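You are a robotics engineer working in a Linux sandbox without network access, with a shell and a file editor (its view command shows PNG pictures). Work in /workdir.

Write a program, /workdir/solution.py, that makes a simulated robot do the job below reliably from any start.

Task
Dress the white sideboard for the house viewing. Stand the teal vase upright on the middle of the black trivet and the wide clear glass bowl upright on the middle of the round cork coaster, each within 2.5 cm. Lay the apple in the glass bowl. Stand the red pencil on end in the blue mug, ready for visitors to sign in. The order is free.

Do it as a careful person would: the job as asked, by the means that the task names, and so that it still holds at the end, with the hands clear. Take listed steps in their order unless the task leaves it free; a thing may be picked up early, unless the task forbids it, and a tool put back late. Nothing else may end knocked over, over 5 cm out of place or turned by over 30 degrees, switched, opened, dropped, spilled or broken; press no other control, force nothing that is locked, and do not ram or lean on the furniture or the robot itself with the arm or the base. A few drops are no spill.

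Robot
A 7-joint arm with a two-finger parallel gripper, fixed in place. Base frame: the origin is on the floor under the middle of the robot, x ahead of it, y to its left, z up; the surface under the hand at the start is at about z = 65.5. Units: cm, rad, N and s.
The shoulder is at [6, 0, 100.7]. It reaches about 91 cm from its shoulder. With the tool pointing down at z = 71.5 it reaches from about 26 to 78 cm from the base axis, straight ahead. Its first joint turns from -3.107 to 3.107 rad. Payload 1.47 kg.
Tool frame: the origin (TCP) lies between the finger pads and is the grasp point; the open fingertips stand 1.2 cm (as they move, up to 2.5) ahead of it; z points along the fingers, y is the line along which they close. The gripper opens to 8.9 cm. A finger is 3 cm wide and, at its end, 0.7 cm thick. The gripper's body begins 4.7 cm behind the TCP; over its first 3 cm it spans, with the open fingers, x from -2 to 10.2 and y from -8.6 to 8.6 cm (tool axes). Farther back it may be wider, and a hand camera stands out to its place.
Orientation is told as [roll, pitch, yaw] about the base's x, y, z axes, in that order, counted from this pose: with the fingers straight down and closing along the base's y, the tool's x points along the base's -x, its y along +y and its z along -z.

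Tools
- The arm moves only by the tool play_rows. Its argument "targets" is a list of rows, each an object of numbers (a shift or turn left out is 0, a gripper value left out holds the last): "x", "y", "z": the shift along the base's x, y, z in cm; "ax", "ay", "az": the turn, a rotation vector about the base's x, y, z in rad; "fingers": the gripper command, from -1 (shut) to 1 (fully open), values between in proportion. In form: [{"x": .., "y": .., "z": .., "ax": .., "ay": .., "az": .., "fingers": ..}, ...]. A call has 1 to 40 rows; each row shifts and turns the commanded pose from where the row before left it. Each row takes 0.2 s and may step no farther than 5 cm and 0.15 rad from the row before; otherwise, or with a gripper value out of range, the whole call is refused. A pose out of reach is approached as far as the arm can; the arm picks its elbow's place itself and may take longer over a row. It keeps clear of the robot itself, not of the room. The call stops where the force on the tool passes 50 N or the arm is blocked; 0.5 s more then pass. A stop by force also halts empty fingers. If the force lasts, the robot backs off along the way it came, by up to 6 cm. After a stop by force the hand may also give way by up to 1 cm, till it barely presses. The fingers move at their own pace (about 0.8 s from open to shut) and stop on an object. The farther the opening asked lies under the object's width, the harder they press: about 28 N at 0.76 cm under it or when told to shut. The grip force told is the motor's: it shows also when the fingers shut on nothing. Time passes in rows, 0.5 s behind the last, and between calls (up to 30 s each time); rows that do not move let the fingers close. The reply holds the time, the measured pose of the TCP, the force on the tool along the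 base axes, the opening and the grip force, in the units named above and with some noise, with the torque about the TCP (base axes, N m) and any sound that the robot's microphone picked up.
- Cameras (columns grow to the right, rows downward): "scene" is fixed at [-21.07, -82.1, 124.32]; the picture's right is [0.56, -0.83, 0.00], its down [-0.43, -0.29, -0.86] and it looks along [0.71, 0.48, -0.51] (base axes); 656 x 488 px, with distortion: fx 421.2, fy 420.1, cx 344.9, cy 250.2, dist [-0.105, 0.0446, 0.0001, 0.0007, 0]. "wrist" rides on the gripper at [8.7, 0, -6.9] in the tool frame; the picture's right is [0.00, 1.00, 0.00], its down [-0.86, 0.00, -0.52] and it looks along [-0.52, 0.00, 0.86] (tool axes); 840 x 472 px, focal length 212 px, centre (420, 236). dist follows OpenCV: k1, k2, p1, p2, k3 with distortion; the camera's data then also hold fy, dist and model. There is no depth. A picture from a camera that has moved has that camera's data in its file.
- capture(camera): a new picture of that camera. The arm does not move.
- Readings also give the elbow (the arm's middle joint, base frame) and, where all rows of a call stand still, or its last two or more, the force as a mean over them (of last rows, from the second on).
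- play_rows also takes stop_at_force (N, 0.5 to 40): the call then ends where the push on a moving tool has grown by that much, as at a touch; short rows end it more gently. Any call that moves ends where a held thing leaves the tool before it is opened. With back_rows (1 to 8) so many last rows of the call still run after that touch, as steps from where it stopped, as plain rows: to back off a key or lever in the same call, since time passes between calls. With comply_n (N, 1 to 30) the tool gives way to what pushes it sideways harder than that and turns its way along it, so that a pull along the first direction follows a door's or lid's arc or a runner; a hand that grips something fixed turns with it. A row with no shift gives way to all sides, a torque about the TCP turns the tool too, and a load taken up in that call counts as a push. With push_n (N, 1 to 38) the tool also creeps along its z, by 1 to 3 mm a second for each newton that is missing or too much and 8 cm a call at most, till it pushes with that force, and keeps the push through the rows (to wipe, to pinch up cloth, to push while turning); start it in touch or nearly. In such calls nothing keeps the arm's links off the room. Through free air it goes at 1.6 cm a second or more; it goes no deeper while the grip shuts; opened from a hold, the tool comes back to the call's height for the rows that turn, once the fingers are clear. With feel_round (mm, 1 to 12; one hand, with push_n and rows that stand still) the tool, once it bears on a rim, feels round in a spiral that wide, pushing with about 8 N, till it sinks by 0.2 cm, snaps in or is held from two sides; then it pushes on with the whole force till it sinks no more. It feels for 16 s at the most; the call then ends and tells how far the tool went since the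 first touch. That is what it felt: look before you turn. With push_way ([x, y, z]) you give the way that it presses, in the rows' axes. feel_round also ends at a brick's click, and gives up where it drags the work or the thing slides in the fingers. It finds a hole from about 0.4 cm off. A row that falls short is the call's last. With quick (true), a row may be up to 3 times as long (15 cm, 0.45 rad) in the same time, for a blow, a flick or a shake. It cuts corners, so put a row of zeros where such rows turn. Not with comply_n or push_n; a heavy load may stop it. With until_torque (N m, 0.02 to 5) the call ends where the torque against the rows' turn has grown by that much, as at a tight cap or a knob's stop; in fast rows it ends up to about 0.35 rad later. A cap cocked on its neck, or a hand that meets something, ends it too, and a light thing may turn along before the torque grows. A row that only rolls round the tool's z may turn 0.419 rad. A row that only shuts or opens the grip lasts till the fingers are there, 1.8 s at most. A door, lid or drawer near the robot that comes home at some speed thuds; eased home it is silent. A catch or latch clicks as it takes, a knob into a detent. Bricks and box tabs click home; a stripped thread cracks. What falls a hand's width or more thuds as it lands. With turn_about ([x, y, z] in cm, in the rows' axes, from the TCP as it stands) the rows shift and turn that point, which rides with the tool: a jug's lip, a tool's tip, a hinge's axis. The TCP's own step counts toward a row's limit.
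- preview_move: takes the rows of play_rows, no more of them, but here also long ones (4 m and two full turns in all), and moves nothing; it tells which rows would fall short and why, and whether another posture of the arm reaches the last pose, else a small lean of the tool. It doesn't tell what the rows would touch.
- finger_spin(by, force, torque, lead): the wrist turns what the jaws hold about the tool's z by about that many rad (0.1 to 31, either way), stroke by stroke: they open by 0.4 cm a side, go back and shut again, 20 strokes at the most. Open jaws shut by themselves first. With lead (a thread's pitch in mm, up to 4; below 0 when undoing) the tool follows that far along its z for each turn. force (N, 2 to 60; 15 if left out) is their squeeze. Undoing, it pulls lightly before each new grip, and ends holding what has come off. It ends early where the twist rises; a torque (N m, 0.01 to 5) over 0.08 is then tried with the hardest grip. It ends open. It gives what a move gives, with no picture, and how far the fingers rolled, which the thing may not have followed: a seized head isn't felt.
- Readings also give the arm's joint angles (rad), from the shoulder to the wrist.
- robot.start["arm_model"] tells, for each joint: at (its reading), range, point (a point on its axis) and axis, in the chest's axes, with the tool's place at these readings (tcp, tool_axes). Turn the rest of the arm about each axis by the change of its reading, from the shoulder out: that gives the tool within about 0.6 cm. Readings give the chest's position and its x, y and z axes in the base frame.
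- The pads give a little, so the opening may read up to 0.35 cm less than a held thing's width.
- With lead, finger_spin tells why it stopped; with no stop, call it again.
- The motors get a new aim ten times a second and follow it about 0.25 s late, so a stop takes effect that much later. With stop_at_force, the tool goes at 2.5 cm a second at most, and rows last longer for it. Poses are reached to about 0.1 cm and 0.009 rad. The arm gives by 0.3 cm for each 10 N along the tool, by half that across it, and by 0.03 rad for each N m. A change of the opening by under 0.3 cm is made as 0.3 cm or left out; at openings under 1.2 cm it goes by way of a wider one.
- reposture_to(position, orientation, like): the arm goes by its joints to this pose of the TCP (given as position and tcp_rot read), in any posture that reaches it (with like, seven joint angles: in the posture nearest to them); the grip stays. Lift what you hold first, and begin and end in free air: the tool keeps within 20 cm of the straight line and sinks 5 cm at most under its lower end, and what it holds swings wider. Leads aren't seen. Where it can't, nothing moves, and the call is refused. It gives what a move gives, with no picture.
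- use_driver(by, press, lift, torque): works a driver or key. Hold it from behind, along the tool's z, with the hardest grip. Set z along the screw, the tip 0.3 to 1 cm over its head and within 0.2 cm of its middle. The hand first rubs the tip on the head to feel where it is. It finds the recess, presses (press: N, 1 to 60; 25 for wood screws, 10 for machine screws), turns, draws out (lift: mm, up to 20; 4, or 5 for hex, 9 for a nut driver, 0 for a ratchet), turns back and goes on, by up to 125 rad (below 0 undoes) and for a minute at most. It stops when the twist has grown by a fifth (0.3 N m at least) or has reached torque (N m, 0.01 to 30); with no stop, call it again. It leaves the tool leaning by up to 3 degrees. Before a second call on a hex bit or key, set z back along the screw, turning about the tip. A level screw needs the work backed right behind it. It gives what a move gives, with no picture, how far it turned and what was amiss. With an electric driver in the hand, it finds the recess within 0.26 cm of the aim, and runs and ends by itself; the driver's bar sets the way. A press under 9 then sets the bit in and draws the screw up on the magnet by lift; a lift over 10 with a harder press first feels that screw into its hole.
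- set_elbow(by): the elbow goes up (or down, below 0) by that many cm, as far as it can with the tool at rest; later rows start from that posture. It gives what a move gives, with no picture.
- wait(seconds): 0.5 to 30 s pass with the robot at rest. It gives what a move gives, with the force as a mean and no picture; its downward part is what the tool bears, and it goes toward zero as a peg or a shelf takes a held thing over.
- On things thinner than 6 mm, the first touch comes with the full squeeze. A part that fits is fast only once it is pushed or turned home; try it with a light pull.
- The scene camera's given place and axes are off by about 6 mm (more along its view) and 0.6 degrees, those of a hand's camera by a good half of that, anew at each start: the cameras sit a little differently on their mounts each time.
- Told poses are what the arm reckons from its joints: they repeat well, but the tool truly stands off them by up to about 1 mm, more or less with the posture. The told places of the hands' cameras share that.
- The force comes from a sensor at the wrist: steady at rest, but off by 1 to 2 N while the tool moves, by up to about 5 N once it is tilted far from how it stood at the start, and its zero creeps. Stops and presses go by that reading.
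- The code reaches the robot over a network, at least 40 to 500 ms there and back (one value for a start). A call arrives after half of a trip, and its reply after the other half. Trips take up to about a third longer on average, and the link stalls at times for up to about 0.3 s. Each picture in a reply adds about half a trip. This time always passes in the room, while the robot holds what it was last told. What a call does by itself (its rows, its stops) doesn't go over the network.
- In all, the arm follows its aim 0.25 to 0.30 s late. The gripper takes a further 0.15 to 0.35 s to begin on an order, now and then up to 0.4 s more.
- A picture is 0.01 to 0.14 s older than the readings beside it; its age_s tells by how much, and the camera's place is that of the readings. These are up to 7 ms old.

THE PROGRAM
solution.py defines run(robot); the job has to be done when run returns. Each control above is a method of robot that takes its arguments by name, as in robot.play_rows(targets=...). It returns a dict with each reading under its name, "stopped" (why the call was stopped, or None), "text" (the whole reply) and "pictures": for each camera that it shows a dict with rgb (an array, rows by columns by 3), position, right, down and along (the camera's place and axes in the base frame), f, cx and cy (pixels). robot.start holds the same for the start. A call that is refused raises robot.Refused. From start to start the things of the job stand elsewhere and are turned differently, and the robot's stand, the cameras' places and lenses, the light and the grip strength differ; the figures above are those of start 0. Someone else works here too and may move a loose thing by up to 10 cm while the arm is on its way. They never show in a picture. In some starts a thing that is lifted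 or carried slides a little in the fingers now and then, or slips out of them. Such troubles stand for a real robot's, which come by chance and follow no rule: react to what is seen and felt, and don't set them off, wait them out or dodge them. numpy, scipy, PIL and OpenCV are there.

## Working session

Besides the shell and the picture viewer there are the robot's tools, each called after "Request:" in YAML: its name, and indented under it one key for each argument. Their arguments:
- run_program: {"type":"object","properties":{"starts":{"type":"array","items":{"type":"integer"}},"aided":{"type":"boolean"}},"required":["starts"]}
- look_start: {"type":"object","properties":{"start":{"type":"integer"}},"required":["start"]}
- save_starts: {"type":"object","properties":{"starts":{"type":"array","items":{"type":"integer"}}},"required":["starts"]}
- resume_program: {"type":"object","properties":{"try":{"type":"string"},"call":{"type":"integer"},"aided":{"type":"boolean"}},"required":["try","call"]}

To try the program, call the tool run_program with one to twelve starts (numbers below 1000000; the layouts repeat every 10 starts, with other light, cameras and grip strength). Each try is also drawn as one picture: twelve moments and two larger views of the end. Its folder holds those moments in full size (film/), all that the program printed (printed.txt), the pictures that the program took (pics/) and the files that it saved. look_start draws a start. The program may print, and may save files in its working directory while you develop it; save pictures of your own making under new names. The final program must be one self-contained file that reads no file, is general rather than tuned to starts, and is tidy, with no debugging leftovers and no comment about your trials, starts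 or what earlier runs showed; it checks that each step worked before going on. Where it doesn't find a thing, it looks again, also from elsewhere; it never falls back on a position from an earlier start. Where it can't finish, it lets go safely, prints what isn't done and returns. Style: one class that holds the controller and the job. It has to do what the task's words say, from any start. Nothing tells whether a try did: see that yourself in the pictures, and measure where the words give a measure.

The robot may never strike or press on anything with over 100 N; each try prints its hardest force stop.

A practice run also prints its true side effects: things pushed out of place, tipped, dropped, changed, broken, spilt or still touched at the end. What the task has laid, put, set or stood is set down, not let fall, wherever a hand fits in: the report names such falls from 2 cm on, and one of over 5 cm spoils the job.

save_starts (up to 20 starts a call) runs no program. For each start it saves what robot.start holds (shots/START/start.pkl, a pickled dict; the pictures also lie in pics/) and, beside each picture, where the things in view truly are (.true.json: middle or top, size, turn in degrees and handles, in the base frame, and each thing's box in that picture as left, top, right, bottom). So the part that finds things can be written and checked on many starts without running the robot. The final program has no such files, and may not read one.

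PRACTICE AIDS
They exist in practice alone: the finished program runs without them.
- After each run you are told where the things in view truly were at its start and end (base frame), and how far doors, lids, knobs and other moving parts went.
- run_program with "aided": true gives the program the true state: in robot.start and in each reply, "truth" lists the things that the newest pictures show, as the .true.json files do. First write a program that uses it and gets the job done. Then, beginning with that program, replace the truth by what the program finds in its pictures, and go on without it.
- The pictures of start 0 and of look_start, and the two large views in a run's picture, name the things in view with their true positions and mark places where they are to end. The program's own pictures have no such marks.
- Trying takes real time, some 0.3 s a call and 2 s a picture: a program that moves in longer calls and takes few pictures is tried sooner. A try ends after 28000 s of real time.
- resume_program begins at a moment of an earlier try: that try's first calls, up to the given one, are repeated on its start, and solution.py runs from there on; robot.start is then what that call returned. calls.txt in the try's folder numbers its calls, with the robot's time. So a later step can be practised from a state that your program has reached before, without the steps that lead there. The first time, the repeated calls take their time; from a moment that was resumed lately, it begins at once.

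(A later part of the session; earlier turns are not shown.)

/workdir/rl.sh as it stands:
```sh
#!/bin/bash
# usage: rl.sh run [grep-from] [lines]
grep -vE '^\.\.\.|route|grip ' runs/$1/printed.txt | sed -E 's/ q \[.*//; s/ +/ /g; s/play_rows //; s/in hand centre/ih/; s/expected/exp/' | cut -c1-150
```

```bash
cd /workdir; ls; ./rl.sh 015_start25 | head -80; grep -v '{}' rand1.txt | tail -20
```

```text
__pycache__
base.py
bench.py
build.sh
cal.pkl
dev.py
events.py
geo.py
kin.py
layouts.pkl
logs.py
mk_layouts.py
pics
rand0.txt
rand1.txt
rl.sh
runs
shots
sol_bg.py
solution.py
src
src_v1
start0
t1.py
t2.py
t3.py
t4.py
t5.py
t6.py
t_cal.py
t_cal2.py
t_col.py
t_held.py
t_plan.py
t_rand.py
t_shape.py
t_survey.py
t_top.py
t_track.py
t_watch.py
viz
watch_rows.pkl
survey list -> None | call 13
 best_grasp bowl -> [13.88 80.45 73.5 1.53 -0.28 0.6 ] | call 14
 ! 17 set_elbow 51.4 ['out of reach, approached as far as the arm can: row 1'] [11.15, 74.33, 82.26] [-0.1, 0.2, 0.2] 3.57
 find bowl pic 4 seen score [0.88] err 0.2 [ 9.49 80.94 69.42]
 feel [13.12 77.77 77.07 1.53 -0.28 0.6 ] 0.45 5 -> False | call 19 at [13.12 77.75 77.06 1.53 -0.28 0.6 ] w 3.57 F [ 0. 0.3 -0.3]
 * pic 5 call 20 bowl [16.4, 84.9, 69.5] tilt 0 z [65.5, 73.5] 
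 find bowl pic 5 seen score [-0.25 0.81] err 0.0 [16.4 84.85 69.42]
 best_grasp bowl -> None | call 21
pick bowl -> False | call 21 at [11.1 74.3 82.19 1.53 -0.28 0.6 ] w 3.57 F [0.1 0.6 0. ]
survey -> None | call 32
 best_grasp pencil -> [17.18 50.49 68.13 0.78 0. -0. ] | call 33
 ! 37 set_elbow 100.6 ['out of reach, approached as far as the arm can: row 1'] [17.19, 50.53, 79.16] [0.0, -0.3, -0.1] 2.75
 find pencil pic 9 seen score [0.64] err 0.2 [14.28 47.6 65.9 ]
 feel [17.32 50.57 72.63 0.78 0. -0. ] 0.45 5 -> False | call 39 at [17.42 50.54 72.59 0.77 -0. 0. ] w 2.75 F [0. 0. 0.]
 find pencil pic 10 seen score [0.63] err 0.3 [14.2 47.6 65.9]
 feel [17.32 50.49 68.83 0.75 0. -0. ] 0.45 5 -> False | call 41 at [17.29 50.38 68.79 0.75 0. 0. ] w 2.75 F [-0.1 -0.1 0.1]
 find pencil pic 11 seen score [0.62] err 0.3 [14.36 47.44 65.9 ]
 ! 43 111.8 stopped in row 14: touch [] [17.24, 50.37, 68.0] [-0.1, -0.3, 0.6] 2.75
 feel [17.29 50.38 67.69 0.75 0. 0. ] 0.08 3 -> True | call 43 at [17.24 50.37 68. 0.75 0. 0. ] w 2.75 F [-0.1 -0.3 0.6]
 load pencil pic 12 swing 0.00 slide -0.4 err 0.0 tilt 13
pick pencil -> True | call 47 at [17.22 50.33 71.38 0.75 0. 0. ] w 0.67 F [-0.1 -0.2 -0.3]
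 load pencil pic 13 swing 0.00 slide -0.4 err 0.1 tilt 76
 find mug pic 13 hidden score [0. 0.09] err 0.0 
 feel [39.1 55.21 80.91 2.34 -0. 1.32] 0.4 4 -> False | call 54 at [38.94 55.14 80.89 2.33 -0. 1.32] w 0.67 F [ 0. 0. -1.3]
 find mug pic 14 hidden score [0. 0.04] err 0.0 
 ! 56 146.2 stopped in row 20: touch [] [39.14, 55.18, 78.85] [-0.2, 0.3, -0.6] 0.67
 feel [39.24 55.07 76.91 2.34 -0. 1.32] 0.12 3 -> True | call 56 at [39.14 55.18 78.85 2.33 -0. 1.32] w 0.67 F [-0.2 0.3 -0.6]
 lower [39.24 55.07 78.91 2.34 -0. 1.32] -> True | call 56
put pencil -> True | call 58 at [46.56 47.49 81.6 2.34 -0. 1.32] w 3.0 F [ 0.1 0.1 -1.2]
 * pic 15 call 59 pencil [37.9, 56.4, 73.3] tilt 54 z [66.1, 80.5] 
 find pencil pic 15 seen score [-0.02 0.51] err 3.7 [40.55 53.76 73.25]
check pencil -> True | call 59
 best_grasp vase -> [72.93 27.4 85.51 3. 0. -0.3 ] | call 60
 find vase pic 16 seen score [1.2] err 0.2 [73.51 27.28 76. ]
 feel [71.92 27.5 89.81 3. 0. -0.3 ] 0.45 5 -> False | call 66 at [72.01 27.47 89.88 3. -0. -0.3 ] w 7.96 F [-0.2 -0.1 0. ]
 find vase pic 17 seen score [1.25] err 0.2 [73.51 27.36 76. ]
 feel [73.23 27.4 85.51 3. 0. -0.3 ] 0.45 5 -> False | call 68 at [73.26 27.4 85.48 3. -0. -0.3 ] w 7.96 F [-0.2 0.2 0.1]
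 find vase pic 18 seen score [0.95] err 0.4 [73.65 27.36 76. ]
 load vase pic 19 swing 0.00 slide -0.2 err 0.3 tilt 0
pick vase -> True | call 72 at [73.25 27.43 88.77 3. -0. -0.3 ] w 4.24 F [-0.1 0. -4.5]
 ! 73 181.1 stopped in row 7: touch [] [65.92, 24.74, 89.15] [-1.8, 0.4, 2.6] 4.37
 glide [44.54 16.84 89.11 3.03 0. -0.3 ] -> False | call 73 at [65.92 24.74 89.15 3.01 0. -0.3 ] w 4.37 F [-1.8 0.4 2.6]
put vase -> False | call 73 at [65.92 24.74 89.15 3.01 0. -0.3 ] w 4.37 F [-1.8 0.4 2.6]
 ! 74 182.1 stopped in row 1: touch [] [65.99, 24.73, 89.58] [0.0, 0.1, 0.1] 0.0
 feel [65.92 24.74 83.48 3.01 0. -0.3 ] 0.15 3 -> True | call 74 at [65.99 24.73 89.58 3.01 0. -0.31] w 0.0 F [0. 0.1 0.1]
put_back -> None | call 76
 * pic 20 call 80 vase [65.7, 24.5, 76.0] tilt 0 z [65.5, 86.5] 
survey -> None | call 88
 best_grasp bowl -> None | call 89
pick bowl -> False | call 89 at [ 1.41 69.31 97.06 0.78 0. 0.55] w 3.63 F [-0.2 0.3 -0.2]
survey -> None | call 99
 best_grasp vase -> [65.56 24.37 85.54 0.91 0. 0.15] | call 100
 find vase pic 26 seen score [1.18] err 0.5 [65.43 24.11 76. ]
 feel [64.93 23.46 89.99 0.91 0. 0.15] 0.45 5 -> False | call 104 at [64.98 23.45 90.04 0.91 -0. 0.15] w 8.0 F [ 0.1 0. -0.1]
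 find vase pic 27 seen score [1.16] err 0.0 [65.73 24.49 76. ]
 feel [65.64 24.37 85.54 0.91 0. 0.15] 0.45 5 -> False | call 106 at [65.64 24.4 85.52 0.92 -0. 0.15] w 8.0 F [ 0.1 0. -0.2]
 find vase pic 28 seen score [0.93] err 0.0 [65.73 24.49 76. ]
 load vase pic 29 swing -0.08 slide 0.0 err 0.6 tilt 0
pick vase -> True | call 110 at [65.66 24.39 88.8 0.92 -0. 0.15] w 4.33 F [-0.2 -0.1 -4.6]
 load vase pic 30 swing -0.04 slide 0.2 err 0.2 tilt 3
 find trivet pic 30 seen score [0.54] err 0.2 [44.73 16.67 66.4 ]
 feel [44.61 16.5 88.53 0.93 0. 0.19] 0.4 4 -> False | call 116 at [44.68 16.49 88.44 0.93 0. 0.19] w 4.2 F [-0.2 0.2 -4.4]
 load vase pic 31 swing -0.04 slide 0.2 err 0.1 tilt 1
 find trivet pic 31 seen score [0.6] err 0.2 [44.73 16.67 66.4 ]
 ! 118 284.6 stopped in row 8: touch [] [44.7, 16.56, 87.74] [0.0, 0.1, -3.1] 4.2
 feel [44.61 16.5 85.53 0.93 0. 0.19] 0.12 3 -> True | call 118 at [44.7 16.56 87.74 0.93 0. 0.19] w 4.2 F [ 0. 0.1 -3.1]
 lower [44.57 16.67 87.31 0.93 0. 0.23] -> True | call 118
put vase -> True | call 120 at [43.39 14.87 98.56 0.93 0. 0.19] w 6.99 F [-0.2 0.1 0. ]
 * pic 32 call 121 vase [44.9, 16.8, 77.8] tilt 0 z [67.3, 88.3] 
 find vase pic 32 seen score [1.31] err 0.0 [44.9 16.83 77.8 ]
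check vase -> True | call 121
 best_grasp bowl -> None | call 122
pick bowl -> False | call 122 at [43.37 14.97 98.55 0.93 0. 0.19] w 3.59 F [-0.2 0. -0.2]
survey -> None | call 134
 best_grasp bowl -> None | call 135
pick bowl -> False | call 135 at [ 1.43 69.32 97.11 0.79 -0. 0.55] w 3.63 F [-0.1 0.1 0. ]
survey -> None | call 147
 best_grasp bowl -> None | call 148
pick bowl -> False | call 148 at [52.34 18.42 97.02 0.78 0. 0.55] w 3.59 F [-0.1 0.3 -0.2]
survey -> None | call 160
240 {'bowl': 'nograsp'}
242 {'pencil': 'nograsp'}
```

```bash
cd /workdir; cat src/10_head.py src/50_plan.py
```

```text
"""Dress the sideboard: vase on the trivet, bowl on the coaster, apple in the bowl, pencil in the mug.

Lengths are in cm and angles in rad.  A tool pose is (x, y, z, heading, roll, pitch): the heading is
the bearing of the hand's camera side, the pitch leans the fingers toward that side and the roll leans
them to its left.  Every thing is a solid of revolution, placed by its foot and its axis.
"""
from contextlib import suppress
from functools import lru_cache
from itertools import product
from operator import itemgetter
from types import SimpleNamespace

import cv2
import numpy as np
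from scipy.spatial.transform import Rotation

UP = np.array([0.0, 0.0, 1.0])
TOP_Z = 65.5
TOP_HALF = np.array([25.0, 60.0])
WALL_GAP = 1.0
PEDESTAL = np.array([[-14.0, -14.0, 0.0], [16.5, 21.5, 74.0]])
FULL_OPENING = 8.9
CAMERA_PLACE = np.array([8.7, 0.0, -6.9])
CAMERA_SIGHT = np.array([-0.52, 0.0, 0.855])
# The edges of a fully open fingertip that the camera sees in outline, end to end in the tool frame.
FINGER_LINES = np.array([[(1.56, 4.64, 1.02), (1.56, 5.07, 1.02)], [(1.56, 5.17, 0.8), (1.56, 5.17, -0.6)],
                         [(1.1, 4.44, 0.99), (-1.1, 4.44, 0.99)], [(-1.36, 4.44, 0.5), (-1.36, 4.44, -1.5)]])

# Outlines as (radius, height), from the foot up.
OUTLINE = {name: np.array(points, float) for name, points in {
    "vase": [(3.4, 0), (4.4, 2.0), (5.35, 4.6), (5.45, 6.5), (5.3, 9.0), (4.95, 12.0), (4.65, 13.2), (2.05, 16.8),
             (2.1, 21.0)],
    "mug": [(3.65, 0), (3.7, 3.0), (3.9, 9.5)],
    "trivet": [(9.0, 1.0), (9.0, 1.8)],
    "coaster": [(5.0, 0), (5.0, 0.6)],
    "apple": [(2.1, 0), (3.15, 0.9), (3.6, 2.3), (3.65, 3.6), (3.5, 4.9), (3.05, 5.9), (2.2, 6.55)],
    "tin": [(5.8, 0), (6.2, 0.6), (6.25, 9.0), (5.3, 10.8), (5.3, 13.1)],
    "bowl": [(3.0, 0), (4.5, 1.2), (5.45, 2.7), (5.85, 4.5), (5.7, 6.0), (5.25, 7.85)],
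    "dish": [(2.4, 0), (3.3, 1.4), (3.6, 2.9)],
    "pencil": [(0.4, 0), (0.4, 17.2)],
}.items()}
HEIGHT = {name: outline[-1, 1] for name, outline in OUTLINE.items()}
HOLLOW = ("vase", "mug", "bowl")
OPAQUE = ("vase", "mug", "tin", "apple")
MUG_HANDLE = 3.8
# For what others may stand on: how far from its middle they do, and how high over its foot.
SUPPORTS = {"trivet": (8.0, 1.8), "coaster": (4.5, 0.6), "bowl": (3.0, 0.45)}
# The radii of the sharp edges round each thing's top.
RIMS = {"vase": (2.15, 1.8), "mug": (3.9, 3.65), "trivet": (9.0,), "coaster": (5.0,), "tin": (5.25,),
        "bowl": (5.3, 4.85), "dish": (3.6, 3.35)}
# Where the pencil is red, from its blunt end.
PAINT = np.array([(0.0, 0.9), (2.15, 15.9)])
# The evidence that it takes to believe in each thing, in the order in which they are sought.
PROOF = {"tin": 0.35, "vase": 0.4, "mug": 0.35, "apple": 0.2, "trivet": 0.22, "coaster": 0.22, "bowl": 0.33,
         "dish": 0.3, "pencil": 0.12}
# Sets of places to look down from, as (depth, length) from the middle of the top.
SWEEPS = ([(0, 36), (0, 0), (0, -36)], [(-12, 48), (-12, 16), (-12, -16), (-12, -48)], [(10, 24), (10, -24)])

# For each thing to move: where it goes, how far above that thing's foot it comes to rest, how much sooner it
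# may touch, the opening to take it with, the openings that tell a good hold, and the opening to let it go with.
JOB = {
    "bowl": SimpleNamespace(goal="coaster", rest=0.6, slack=1.0, opening=3.6, held=(0.1, 1.8), release=3.0),
    "apple": SimpleNamespace(goal="bowl", rest=0.7, slack=1.8, opening=FULL_OPENING, held=(5.8, 8.0), release=8.5),
    "pencil": SimpleNamespace(goal="mug", rest=0.8, slack=2.0, opening=2.8, held=(0.3, 1.2), release=3.0),
    "vase": SimpleNamespace(goal="trivet", rest=1.8, slack=1.0, opening=8.0, held=(3.2, 5.0), release=7.0),
}
# The weights, in N, that the wrist can tell from its own errors.
WEIGHT = {"vase": 4.4, "bowl": 2.6}
TRIES = 6
HOVER = 11.0
CARRY = 3.3
PENCIL_LEANS = np.array([0.25, 0.35, 0.45])
VASE_NECK = 19.1
APPLE_BITE = 0.4
BOWL_BITE = 2.8
BOWL_SLOPE = 0.28


def unit(vector):
    return vector / np.maximum(np.linalg.norm(vector, axis=-1, keepdims=True), 1e-9)


def wrap(angle):
    return (angle + np.pi) % (2 * np.pi) - np.pi


def level(bearing):
    """Level unit vectors with these bearings."""
    return np.stack([np.cos(bearing), np.sin(bearing), np.zeros_like(bearing)], axis=-1)


def tool_axes(poses):
    """The tool's x, y and z axes, as columns, at each pose."""
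    angles = poses[..., 3:] * [1, 1, -1]
    return Rotation.from_euler("ZXY", angles).as_matrix() * [1, -1, -1]


def from_tool(poses, points):
    """Points of the tool frame in the base frame, for each pose."""
    return poses[..., None, :3] + points @ np.swapaxes(tool_axes(poses), -1, -2)


def apart(poses, others):
    """How far poses lie apart, a turn counting as the shift that it gives 8 cm from the TCP."""
    return np.linalg.norm((poses - others) * [1, 1, 1, 8, 8, 8], axis=-1)


def moved(poses, back=0.0, up=0.0):
    """The poses drawn back along the fingers and raised."""
    result = poses.copy()
    result[..., :3] += up * UP - back * tool_axes(poses)[..., 2]
    return result


def frame_about(axis):
    """Rows of an orthonormal frame whose last is this axis, for each axis."""
    first = unit(np.cross(np.eye(3)[np.argmin(np.abs(axis), axis=-1)], axis))
    return np.stack([first, np.cross(axis, first), axis], axis=-2)


def circle(count):
    """Level unit vectors, evenly spread."""
    return level(np.linspace(0, 2 * np.pi, count, endpoint=False))


@lru_cache(None)
def surface(name, spacing=1.5):
    """Points spread over a thing's surface, and their normals, in its own frame."""
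    outline = OUTLINE[name] if name in HOLLOW else np.vstack([OUTLINE[name], (0, HEIGHT[name])])
    points, normals = [], []
    for low, high in zip(outline, outline[1:]):
        (out, rise), count = unit(high - low), int(np.linalg.norm(high - low) / spacing) + 1
        for radius, height in np.linspace(low, high, 2 * count + 1)[1::2]:
            ring = circle(int(2 * np.pi * radius / spacing) + 3)
            points.append(radius * ring + height * UP)
            normals.append(rise * ring - out * UP)
    return np.vstack(points), np.vstack(normals)


def middle_of(name, thing):
    return thing.foot + HEIGHT[name] / 2 * thing.axis


def in_room(pose, load):
    """The place of a thing that the tool holds at this pose; either may be several."""
    back = np.swapaxes(tool_axes(pose), -1, -2)
    return SimpleNamespace(foot=pose[..., :3] + load.foot @ back, axis=load.axis @ back)


def rings(name, thing):
    """Points on a thing's outline, all round it."""
    outline = OUTLINE[name]
    heights = np.union1d(outline[:, 1], np.arange(outline[0, 1], HEIGHT[name], 1.5))
    radii = np.interp(heights, outline[:, 1], outline[:, 0])
    local = radii[:, None, None] * circle(16) + heights[:, None, None] * UP
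    return thing.foot + local @ frame_about(thing.axis)


def tip_reach(opening):
    """How far the fingertips stand ahead of the TCP."""
    return np.interp(opening, [0, 1.5, 4.0, 6.0, 7.5, 8.9], [2.5, 2.55, 2.45, 2.15, 1.8, 1.2])


def hand_boxes(opening):
    """The fingers and the rest of the hand, as boxes of (x, y, z) ranges in the tool frame."""
    tip, inner = tip_reach(opening), opening / 2
    elbow = np.interp(opening, [0, 4.0, 7.5, 8.9], [5.3, 7.1, 8.4, 8.7])
    fingers = [((-1.55, 1.55), (inner, inner + 0.7), (tip - 1.1, tip)),
               ((-1.55, 1.55), (inner, inner + 1.35), (tip - 4.3, tip - 1.1)),
               ((-1.5, 1.5), (inner - 0.3, inner + 2.2), (tip - 6.2, tip - 4.3))]
    links = [((-0.8, 0.8), (inner + 1.0, elbow), (tip - 9.0, tip - 6.0))]
    body = [((-2.8, 2.8), (-5.2, 5.2), (-10.0, -4.7)), ((-3.8, 3.8), (-5.0, 5.0), (-15.0, -10.0)),
            ((-6.0, -3.0), (-1.9, 1.9), (-12.0, -8.2)), ((7.3, 11.0), (-2.0, 2.0), (-10.2, -6.7))]
    fingers, links = (side + [(x, (-y[1], -y[0]), z) for x, y, z in side] for side in (fingers, links))
    return fingers, links + body


def box_points(boxes, spacing=2.6):
    """A grid of points through each box."""
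    return np.array([point for box in boxes for point in product(
        *(np.linspace(low, high, 2 + int((high - low) / spacing)) for low, high in box))])

    # ---- Choosing poses

    def headings(self, point):
        """The headings that the last joint allows over a point."""
        return self.bearing(point) + np.radians(np.arange(-165, 166, 15))

    def viewpoint(self, spot, height):
        """A pose from which the camera looks down at a spot from this height over the top."""
        facing = np.arctan2(self.top.axes[0, 1], self.top.axes[0, 0])
        poses = np.array([(0, 0, 0, facing + turn, 0, pitch) for turn, pitch in
                          product((-0.9, -0.45, 0, 0.45, 0.9), np.arange(0.1, 1.3, 0.15))])
        tools = tool_axes(poses)
        sight = tools @ CAMERA_SIGHT
        poses[:, :3] = np.r_[spot[:2], TOP_Z] + sight * height / sight[:, 2:] - tools @ CAMERA_PLACE
        cost = self.effort(poses, FULL_OPENING, backs=(0.0,))
        return poses[np.argmin(cost + np.abs(poses[:, 5] - 0.6) + 0.3 * np.abs(poses[:, 3] - facing))]

    def grasps(self, name):
        """Ways to take a thing: the poses, what they cost in security, and the load that each gives."""
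        thing, poses, costs, loads = self.things[name], [], [], []

        def add(angles, point, in_tool, cost, foot=thing.foot, axis=thing.axis):
            pose = np.r_[0, 0, 0, angles]
            tool = tool_axes(pose)
            pose[:3] = point - tool @ in_tool
            poses.append(pose)
            costs.append(cost)
            loads.append(SimpleNamespace(name=name, foot=(foot - pose[:3]) @ tool, axis=axis @ tool))

        def along(direction):
            """The heading along a direction, as the last joint has it."""
            return self.bearing(thing.foot) + wrap(np.arctan2(direction[1], direction[0]) - self.bearing(thing.foot))

        upright = list(product(self.headings(thing.foot), np.arange(-0.6, 0.91, 0.15)))
        if name == "pencil":
            for end, side, lean, length in product((0, 1), (-1, 1), np.arange(0, 0.61, 0.12), (15.4, 14.4, 13)):
                foot, axis = thing.foot + end * HEIGHT[name] * thing.axis, thing.axis * (1 - 2 * end)
                point = foot + length * axis - 0.3 * UP
                add((along(-side * axis), 0, side * lean), point, (-1.55 * side, 0, tip_reach(0.8)),
                    2 * lean ** 2 + (side < 0) * (0.3 + 3 * lean ** 2) + 0.8 * (length > 15)
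                    + max(0, 3 - self.inset(point)), foot, axis)
        elif name == "vase" and thing.axis[2] < 0.7:
            # A vase that lies is lifted by its neck and swings down between the pads till it hangs upright.
            neck = thing.foot + VASE_NECK * thing.axis - 0.7 * UP
            for side, pitch in product((-1, 1), np.arange(-0.45, 0.5, 0.15)):
                add((along(side * thing.axis), 0, pitch), neck, (0, 0, tip_reach(4.0) - 2.0), pitch ** 2,
                    neck - VASE_NECK * UP, UP)
        elif name == "vase":
            for heading, pitch in upright:
                add((heading, 0, pitch), thing.foot + VASE_NECK * UP, (0, 0, tip_reach(4.0) - 1.5), pitch ** 2)
        elif name == "apple":
            for heading, pitch in upright:
                add((heading, 0, pitch), thing.foot + 3.6 * UP, (0, 0, tip_reach(7.3) - APPLE_BITE), 3 * pitch ** 2)
        else:
            for (heading, pitch), side in product(upright, (-1, 1)):
                rim = thing.foot + HEIGHT[name] * UP + side * (4.95 - 0.2 * abs(pitch)) * level(heading + np.pi / 2)
                bite, edge = min(BOWL_BITE, 4.3 * np.cos(pitch) - 0.6), -np.copysign(1.55, pitch)
                corner = Rotation.from_euler("ZX", (heading, side * BOWL_SLOPE)).apply(
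                    [bite * np.tan(pitch) / 2 + edge * np.cos(pitch), 0, -bite])
                add((heading, side * BOWL_SLOPE, pitch), rim + corner, (edge, 0, tip_reach(0.6)), 3 * pitch ** 2)
        return np.array(poses), np.array(costs), loads

    def placings(self, load):
        """Ways to stand the load on its goal: the poses over it, the poses down on it, and their costs."""
        name, job = load.name, JOB[load.name]
        spot = self.things[job.goal].foot + job.rest * UP
        x, y, z = load.axis * [1, -1, -1]
        roll, pitch = np.arctan2(y, np.hypot(x, z)), np.arctan2(x, z)
        anchor, pitches, extra = load.foot, np.array([pitch]), np.zeros(1)
        if name == "apple":
            roll, anchor, spot = 0.0, load.foot + 3.4 * load.axis, spot + 5.4 * UP
            pitches = np.arange(-0.6, 0.91, 0.1)
            extra = 6 * pitches ** 2
        elif name == "pencil":
            pitches = pitch - np.sign(pitch) * PENCIL_LEANS
            extra = pitches ** 2 + 2 * PENCIL_LEANS ** 2
        headings = self.headings(spot)
        downs = np.array([(0, 0, 0, heading, roll, pitch) for heading, pitch in product(headings, pitches)])
        downs[:, :3] = spot - tool_axes(downs) @ anchor
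        overs = moved(downs, up=HEIGHT[job.goal] - job.rest + 2.0)
        if name == "pencil":
            downs[:, :2] -= 4.2 * in_room(downs, load).axis[:, :2]
        touching = (name,) if name == "pencil" else (name, job.goal)
        return overs, downs, np.tile(extra, len(headings)) + self.effort(downs, job.release, touching)

    def best_grasp(self, name):
        """The pose that makes it easiest both to take a thing and to put it down, or None.  New ones go first."""
        poses, costs, loads = self.grasps(name)
        costs = costs + self.effort(poses, JOB[name].opening, (name,)) + 0.1 * np.abs(poses[:, 3] - self.pose[3])
        costs += 0.7 * sum(apart(poses, pose) < 2.5 for pose in self.tried)
        best, best_cost, known = None, np.inf, {}
        for index in np.argsort(costs):
            if costs[index] >= best_cost:
                break
            key = () if name == "apple" else tuple(np.r_[loads[index].foot, loads[index].axis].round(1))
            if key not in known:
                known[key] = self.placings(loads[index])
            _, ends, end_costs = known[key]
            cost = costs[index] + np.min(end_costs + 0.2 * np.abs(ends[:, 3] - poses[index, 3]))
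            if cost < best_cost:
                best, best_cost = poses[index], cost
        return best
```

```bash
cd /workdir; cat src/30_class.py src/60_job.py
```

```text
class SideboardDresser:
    """Finds the things with the hand's camera, plans the hand's way among them and does the job."""

    def __init__(self, robot):
        self.robot = robot
        model, chest = robot.start["arm_model"], np.array(robot.start["chest position"])
        self.arm = SimpleNamespace(
            at=np.array(model["at"]), limits=np.array(model["range"]).T, points=model["point"] + chest,
            axes=unit(np.array(model["axis"])), tcp=model["tcp"] + chest, tool=np.array(model["tool_axes"]).T)
        self.camera_shift = np.zeros(3)
        self.white = None
        self.top = None
        self.things = {}
        self.load = None
        self.tried = []
        self.read(robot.start)

    # ---- The arm's geometry

    def bearing(self, points):
        """The bearing of points as seen from the shoulder."""
        offset = points[..., :2] - self.arm.points[0, :2]
        return np.arctan2(offset[..., 1], offset[..., 0])

    def forward(self, joints):
        """TCP, tool axes, joint points and joint axes for each row of joint angles."""
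        turn, shift = np.tile(np.eye(3), (len(joints), 1, 1)), np.zeros((len(joints), 3))
        points, axes = [], []
        for point, axis, change in zip(self.arm.points, self.arm.axes, (joints - self.arm.at).T):
            points.append(turn @ point + shift)
            axes.append(turn @ axis)
            turn = turn @ Rotation.from_rotvec(np.outer(change, axis)).as_matrix()
            shift = points[-1] - turn @ point
        return turn @ self.arm.tcp + shift, turn @ self.arm.tool, np.stack(points, 1), np.stack(axes, 1)

    def inverse(self, poses):
        """Elbow-up joint angles for each pose, and the room they leave to the arm's limits."""
        bearing, wanted = self.bearing(poses), tool_axes(poses)
        joints = np.tile([0.0, 0.4, 0.0, 1.7, 0.0, 1.1, 0.0], (len(poses), 1))
        joints[:, 0], joints[:, 6] = bearing, bearing - poses[:, 3]
        joints[:, 5] -= poses[:, 5] * np.cos(joints[:, 6])
        for step in range(24):
            tcp, tool, points, axes = self.forward(joints)
            twist = Rotation.from_matrix(wanted @ tool.transpose(0, 2, 1)).as_rotvec()
            error = np.hstack([(poses[:, :3] - tcp) / 30, twist])
            jacobian = np.concatenate([np.cross(axes, tcp[:, None] - points) / 30, axes], axis=2)
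            ease = -joints * [0, 0, 0.4, 0, 0.2, 0, 0] * (step < 18)
            rest = error - np.einsum("nj,njk->nk", ease, jacobian)
            gram = jacobian.transpose(0, 2, 1) @ jacobian + 1e-3 * np.eye(6)
            change = ease + (jacobian @ np.linalg.solve(gram, rest[..., None]))[..., 0]
            joints += change / np.maximum(np.abs(change).max(axis=1, keepdims=True) / 0.4, 1)
        low = np.maximum(self.arm.limits[0] + 0.1, [-9, -9, -9, 0.7, -9, -1.4, -9])
        room = np.minimum(joints - low, self.arm.limits[1] - 0.1 - joints).min(axis=1)
        return joints, np.where(np.linalg.norm(error, axis=1) < 0.01, room, -1.0)

    # ---- Clearance

    def on_top(self, points):
        """Points along the sideboard top's depth (toward the wall) and length, from its middle."""
        return (points[..., :2] - self.top.middle) @ self.top.axes.T

    def inset(self, points):
        """How far points lie inside the edges of the sideboard's top."""
        return (TOP_HALF - np.abs(self.on_top(points))).min(axis=-1)

    def gaps(self, points, skip=()):
        """Distance from points to the wall, the pedestal and the things."""
        gap = np.maximum(PEDESTAL[0] - points, points - PEDESTAL[1]).max(axis=-1)
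        if self.top:
            gap = np.minimum(gap, TOP_HALF[0] + WALL_GAP - self.on_top(points)[..., 0])
        for name, thing in self.things.items():
            if name in skip or (self.load and name == self.load.name):
                continue
            offset = points - thing.foot
            height = offset @ thing.axis
            radius = np.sqrt(np.maximum(np.einsum("...k,...k", offset, offset) - height ** 2, 0))
            side = radius - np.interp(height, OUTLINE[name][:, 1], OUTLINE[name][:, 0])
            side -= MUG_HANDLE * (name == "mug")
            end = np.maximum(height - HEIGHT[name], -height)
            gap = np.minimum(gap, np.where((side > 0) & (end > 0), np.hypot(side, end), np.maximum(side, end)))
        return gap

    def hand_gap(self, poses, opening, touching=()):
        """Least gap round the hand at each pose.  The fingers may be at the top and the things named."""
        fingers, body = (from_tool(poses, box_points(boxes)) for boxes in hand_boxes(opening))
        gap = np.minimum(self.gaps(body), body[..., 2] - TOP_Z).min(axis=-1)
        return np.minimum(gap, self.gaps(fingers, touching).min(axis=-1))

    def arm_gap(self, joints):
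        """Least gap round the forearm and the wrist in each posture."""
        _, _, points, axes = self.forward(joints)
        links = [(points[:, 4] - back * axes[:, 4], 6.0) for back in (0, 7, 14, 21, 28)]
        links += [(points[:, 6] - back * axes[:, 6], 5.0) for back in (0, 5, 10)]
        return np.min([np.minimum(self.gaps(ball), ball[:, 2] - TOP_Z) - radius for ball, radius in links], axis=0)

    def effort(self, poses, opening, touching=(), backs=(0.0, 4.0, HOVER)):
        """How awkward it is to bring the hand to each pose along its fingers; infinite where it can't be."""
        gap = np.min([self.hand_gap(moved(poses, back), opening, touching) for back in backs], axis=0)
        room, free = np.full(len(poses), -1.0), np.flatnonzero(gap > 0.3)
        if len(free):
            joints, near = self.inverse(poses[free])
            room[free] = np.minimum(near, self.inverse(moved(poses[free], backs[-1]))[1])
            gap[free] = np.minimum(gap[free], self.arm_gap(joints))
        cost = 3 * np.clip(1 - gap / 2.5, 0, None) ** 2 + 2.5 * np.clip(1 - room / 0.5, 0, None) ** 2
        return np.where((gap > 0.3) & (room > 0), cost, np.inf)

    def route(self, goal):
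        """Corners of a clear way to the goal, or None.  A load is kept low and over the top."""
        start = self.pose
        aside = np.cross(UP, unit((goal - start)[:3] * [1, 1, 0] + 1e-6))
        detours = [(0.5, 0)] + list(product((0.25, 0.5, 0.75), (-24, -15, -8, 8, 15, 24)))
        ways = []
        for lift, (part, offset) in product((0, 2, 4, 7, 11, 16, 24, 32), detours):
            way = start + np.array([0, 0, part, 1, 1])[:, None] * (goal - start)
            way[1:4, 2] = np.maximum(way[1:4, 2], min(start[2], goal[2]) + lift)
            way[2, :3] += offset * aside
            ways.append(way)
        ways = np.array(ways)
        lengths = apart(ways[:, 1:], ways[:, :-1])
        plain = lengths.sum(axis=1)
        if self.load:
            plain = plain + 0.15 * (lengths[:, 1:3].sum(axis=1) + 20) * (ways[:, 2, 2] - min(start[2], goal[2]))
        ends = self.way_gap(np.array([start, goal]))
        best, best_cost = None, np.inf
        for index in np.argsort(plain):
            if plain[index] >= best_cost:
                break
            poses = np.vstack([np.linspace(a, b, 2 + int(length / 2))[1:]
                               for a, b, length in zip(ways[index], ways[index, 1:], lengths[index])])
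            gap = self.way_gap(poses)
            cost = plain[index] + 6 * np.sum(np.clip((2.5 if self.load else 4.0) - gap, 0, None) ** 2)
            if self.load:
                cost += 2 * np.sum(np.clip(6 - self.inset(poses), 0, None))
            if gap.min() < min(0.8, ends.min() - 0.2) or cost >= best_cost:
                continue
            joints, room = self.inverse(poses)
            if room.min() > min(0, room[0]) - 0.05 and self.arm_gap(joints).min() > 0:
                best, best_cost = ways[index], cost
        if best is None:
            return None
        straight = np.linalg.norm(np.cross((best[2] - best[1])[:3], (best[3] - best[2])[:3])) < 1e-3
        return best[[1, 3, 4]] if straight else best[1:]

    def way_gap(self, poses):
        """Least gap round the hand and its load at each pose."""
        gap = self.hand_gap(poses, self.opening)
        if self.load:
            load = from_tool(poses, rings(self.load.name, self.load).reshape(-1, 3))
            gap = np.minimum(gap, self.gaps(load).min(axis=-1))
        return gap

    # ---- Moving

    def read(self, reply):
        """Takes in the readings of a reply and tells why the call was stopped, if it was."""
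        self.joints = np.array(reply["joint angles"])
        self.opening = reply["gripper_width"]
        self.force = np.array(reply["ft_force"])
        position = np.array(reply["position"])
        tool = Rotation.from_euler("xyz", reply["tcp_rot"]).as_matrix() * [-1, 1, -1]
        heading, roll, pitch = Rotation.from_matrix(tool * [1, -1, -1]).as_euler("ZXY")
        near = self.bearing(position) - self.joints[6] - self.joints[4] * np.cos(self.joints[5])
        self.pose = np.r_[position, near + wrap(heading - near), roll, -pitch]
        if self.load and self.holding():
            self.things[self.load.name] = in_room(self.pose, self.load)
        return reply["stopped"]

    def play(self, poses, **options):
        """Plays one row for each step between the poses."""
        tools = tool_axes(poses)
        turns = Rotation.from_matrix(tools[1:] @ tools[:-1].transpose(0, 2, 1)).as_rotvec()
        steps = np.hstack([np.diff(poses[:, :3], axis=0), turns]).tolist()
        rows = [dict(zip(("x", "y", "z", "ax", "ay", "az"), step)) for step in steps]
        return self.read(self.robot.play_rows(targets=rows, **options))

    def glide(self, goal, **options):
        """Goes straight to a pose, easing in and out, and tells whether it got there."""
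        stride, turn = (2.0, 0.07) if self.load else (3.0, 0.09)
        change = goal - self.pose
        rows = max(np.linalg.norm(change[:3]) / stride, np.abs(change[3:]).sum() / turn)
        if rows < 0.03:
            return True
        calls = int(rows // 36) + 1
        for part in np.linspace(self.pose, goal, calls + 1)[1:]:
            share = np.linspace(0, 1, int(rows / calls) + 4)[:, None]
            if self.play(self.pose + share ** 2 * (3 - 2 * share) * (part - self.pose), **options):
                return False
        return apart(goal, self.pose) < 1.0

    def feel(self, goal, stride, force):
        """Creeps straight to a pose and tells whether it touched something on the way."""
        rows = int(np.linalg.norm((goal - self.pose)[:3]) / stride) + 1
        poses = np.linspace(self.pose, goal, rows + 1)
        return any(self.play(poses[first:first + 41], stop_at_force=force) for first in range(0, rows, 40))

    def travel(self, goal):
        """Goes to a pose by a clear way and tells whether it got there.  A heavy load stops at any touch."""
        corners = self.route(goal)
        guard = {"stop_at_force": 3.5} if self.load and self.load.name in WEIGHT else {}
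        return corners is not None and all(self.glide(corner, **guard) for corner in corners)

    def grip(self, opening):
        command = float(np.clip(2 * opening / FULL_OPENING - 1, -1, 1))
        self.read(self.robot.play_rows(targets=[{"fingers": command}]))

    def straighten_elbow(self):
        """Brings the arm to the elbow-up posture that the plans count on.  The hand leaves its place only if high."""
        joints, room = self.inverse(self.pose[None])
        if np.abs(joints[0] - self.joints).max() < 0.35:
            return
        with suppress(self.robot.Refused):
            if room[0] > 0 and self.pose[2] > TOP_Z + 30:
                orientation = Rotation.from_matrix(tool_axes(self.pose) * [-1, 1, -1]).as_euler("xyz")
                self.read(self.robot.reposture_to(position=self.pose[:3].tolist(), orientation=orientation.tolist(),
                                                  like=joints[0].tolist()))
            else:
                self.read(self.robot.set_elbow(by=20))

    # ---- The job

    def look_down(self, spot):
        """A view from above a spot, or from where the hand is if it can't get there."""
        if self.travel(self.viewpoint(spot, 42.0)):
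            self.straighten_elbow()
        return self.look()

    def sweep(self, places):
        """Views from above some places on the top, beginning at the nearer end."""
        spots = self.top.middle + np.array(places) @ self.top.axes
        first, last = np.linalg.norm(spots[[0, -1]] - self.pose[:2], axis=1)
        return [self.look_down(spot) for spot in (spots if first < last else spots[::-1])]

    def survey(self, views=None):
        """Finds every thing afresh, looking from other places for those that it misses."""
        self.grip(FULL_OPENING)
        missing, needed = list(PROOF), set(JOB) | {job.goal for job in JOB.values()}
        for places in SWEEPS:
            views = views or self.sweep(places)
            for name in list(missing):
                state = self.find(name, views, anywhere=True)
                if state == "seen":
                    missing.remove(name)
                elif state == "gone" or name in JOB:
                    self.things.pop(name, None)
            if needed <= set(self.things):
                break
            views = None

    def holding(self):
        """Whether the opening fits the load."""
        low, high = JOB[self.load.name].held
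        return low < self.opening < high

    def bearing_load(self):
        """Whether the load is in the hand and, where the wrist can tell, hangs free."""
        return self.holding() and self.load.tare - self.force[2] > WEIGHT.get(self.load.name, -np.inf) / 2

    def close_in(self, name, pose):
        """From over a thing, feels the way to a grasp, looking at each stage.  Gives the load to be, or None."""
        for back in (4.5, 0.7 if name == "pencil" else 0.0, None):
            if self.watch(name) == "gone":
                return None
            poses, _, loads = self.grasps(name)
            nearest = np.argmin(apart(poses, pose))
            if apart(poses[nearest], pose) > 1.8:
                return None
            if back is None:
                return load
            pose, load = poses[nearest], loads[nearest]
            if self.feel(moved(pose, back), 0.45, 5):
                return None

    def pick(self, name):
        """Takes a thing and lifts it a little; tells whether it hangs well in the hand."""
        if name == "bowl" and self.done("apple"):
            del self.things["apple"]
        self.grip(JOB[name].opening)
        for _ in range(2):
            pose = self.best_grasp(name)
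            if pose is None:
                return False
            self.tried.append(pose)
            if not self.travel(moved(pose, HOVER)):
                return False
            self.straighten_elbow()
            if taken := self.close_in(name, pose):
                break
            self.glide(moved(pose, HOVER))
        else:
            return False
        if name == "pencil" and self.feel(moved(self.pose, -1.1), 0.08, 3):
            self.glide(moved(self.pose, up=0.15))
        tare, origin, thing = self.force[2], self.pose.copy(), self.things[name]
        if name == "vase" and thing.axis[2] < 0.7:
            origin[:3] += np.r_[middle_of(name, thing)[:2], TOP_Z] - in_room(origin, taken).foot
        self.grip(0.0)
        self.load = SimpleNamespace(**vars(taken), taken=taken, origin=origin, tare=tare, slide=0.0)
        if not (self.holding() and self.glide(moved(origin, up=CARRY)) and self.bearing_load()):
            return False
        self.find_load(self.look())
        return name == "pencil" or self.load.slide < 1.7

    def aim(self, near=None):
        """The best poses over and on the load's goal, or else those that lie near a given pose on it; or None."""
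        overs, downs, costs = self.placings(self.load)
        if near is None:
            costs += 0.2 * np.abs(overs - self.pose)[:, 3:].sum(axis=1)
        else:
            costs = np.where(np.isfinite(costs) & (apart(downs, near) < 2.0), apart(downs, near), np.inf)
        return (overs[np.argmin(costs)], downs[np.argmin(costs)]) if np.isfinite(costs.min()) else None

    def lower(self, down):
        """From over the goal, feels the way down with the load, looking at each stage; tells whether it rests."""
        job = JOB[self.load.name]
        if self.watch(job.goal) == "gone" or not (poses := self.aim(down)):
            return False
        over, down = poses
        self.glide(over)
        touched = self.feel(down + (over - down) * job.slack / (over - down)[2], 0.4, 4)
        if self.holding() and not (touched and job.goal in HOLLOW) and self.watch(job.goal) != "gone":
            if self.aim(down) and (touched or self.feel(moved(down, up=-2.0), 0.12, 3)):
                return self.holding()
        self.glide(over)
        return False

    def put(self, name):
        """Carries the load to its goal and sets it down there; tells whether it did."""
        goal = JOB[name].goal
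        for _ in range(4):
            poses = self.aim()
            if not poses or not self.bearing_load() or (goal in JOB and not self.done(goal)):
                return False
            if not self.travel(poses[0]):
                if self.bearing_load():
                    self.watch(goal)
            elif self.lower(poses[1]):
                self.let_go()
                return True
        return False

    def put_back(self):
        """Frees the hand: what still hangs in it goes back where it stood, or else straight down till it rests."""
        if self.bearing_load():
            self.travel(moved(self.load.origin, up=CARRY))
        if self.holding():
            self.feel(moved(self.pose, up=self.load.origin[2] - 2.0 - self.pose[2]), 0.15, 3)
        self.let_go()

    def let_go(self):
        """Opens the hand and draws it back."""
        name, self.load = self.load.name, None
        if name == "apple" and self.done("apple"):
            self.leave_bowl()
        else:
            self.grip(JOB[name].release)
        self.glide(moved(self.pose, HOVER))

    def leave_bowl(self):
        """Lets the apple go and draws the fingertips out from under the bowl's rim without lifting the bowl."""
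        for more in (0.6, 1.1, 1.8):
            self.grip(self.opening + more)
            self.grip(6.2)
            if self.opening < 6.5:
                break
        low = self.pose
        if self.feel(moved(low, up=2.5), 0.3, 3):
            self.glide(low)
            self.grip(5.4)
            self.glide(moved(low, up=2.5))

    def done(self, name):
        """Whether a thing was last seen as the job wants it."""
        thing, goal = self.things.get(name), self.things.get(JOB[name].goal)
        if not thing or not goal:
            return False
        limit = 3.5 if JOB[name].goal in HOLLOW else 1.8
        return thing.axis[2] > 0.7 and np.linalg.norm((thing.foot - goal.foot)[:2]) < limit

    def check(self, name):
        """Looks whether a thing stands as it should, from above if the hand's own view doesn't tell."""
        seen = self.watch(name) == "seen" or self.find(name, [self.look_down(self.things[name].foot)]) == "seen"
        return seen and self.done(name)

    def next_thing(self, tries):
        """The thing to move next, or None.  The apple waits for the bowl."""
        names = [name for name, job in JOB.items()
                 if name in self.things and job.goal in self.things and tries[name] < TRIES and not self.done(name)]
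        return min((name for name in names if name != "apple" or self.done("bowl")), key=tries.get, default=None)

    def work(self):
        """Moves the things one by one, till a last survey shows nothing more that can be done."""
        first = self.view_of(self.robot.start["pictures"]["wrist"])
        self.find_top([first])
        self.grip(FULL_OPENING)
        views = self.sweep(SWEEPS[0])
        self.find_camera(views)
        self.find_top([first] + views)
        self.find_white(views)
        self.survey(views)
        tries = dict.fromkeys(JOB, 0)
        while name := self.next_thing(tries):
            tries[name] += 1
            worked = self.pick(name) and self.put(name) and self.check(name)
            if self.load:
                self.put_back()
            if not worked or not self.next_thing(tries):
                self.survey()

    def run(self):
        try:
            self.work()
        except self.robot.Refused as refusal:
            print("The robot refused a move:", refusal)
            if self.load:
                self.put_back()
        for name, job in JOB.items():
            if not self.done(name):
                print(f"Not done: the {name} isn't where it belongs, at the {job.goal}.")


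def run(robot):
    SideboardDresser(robot).run()
```

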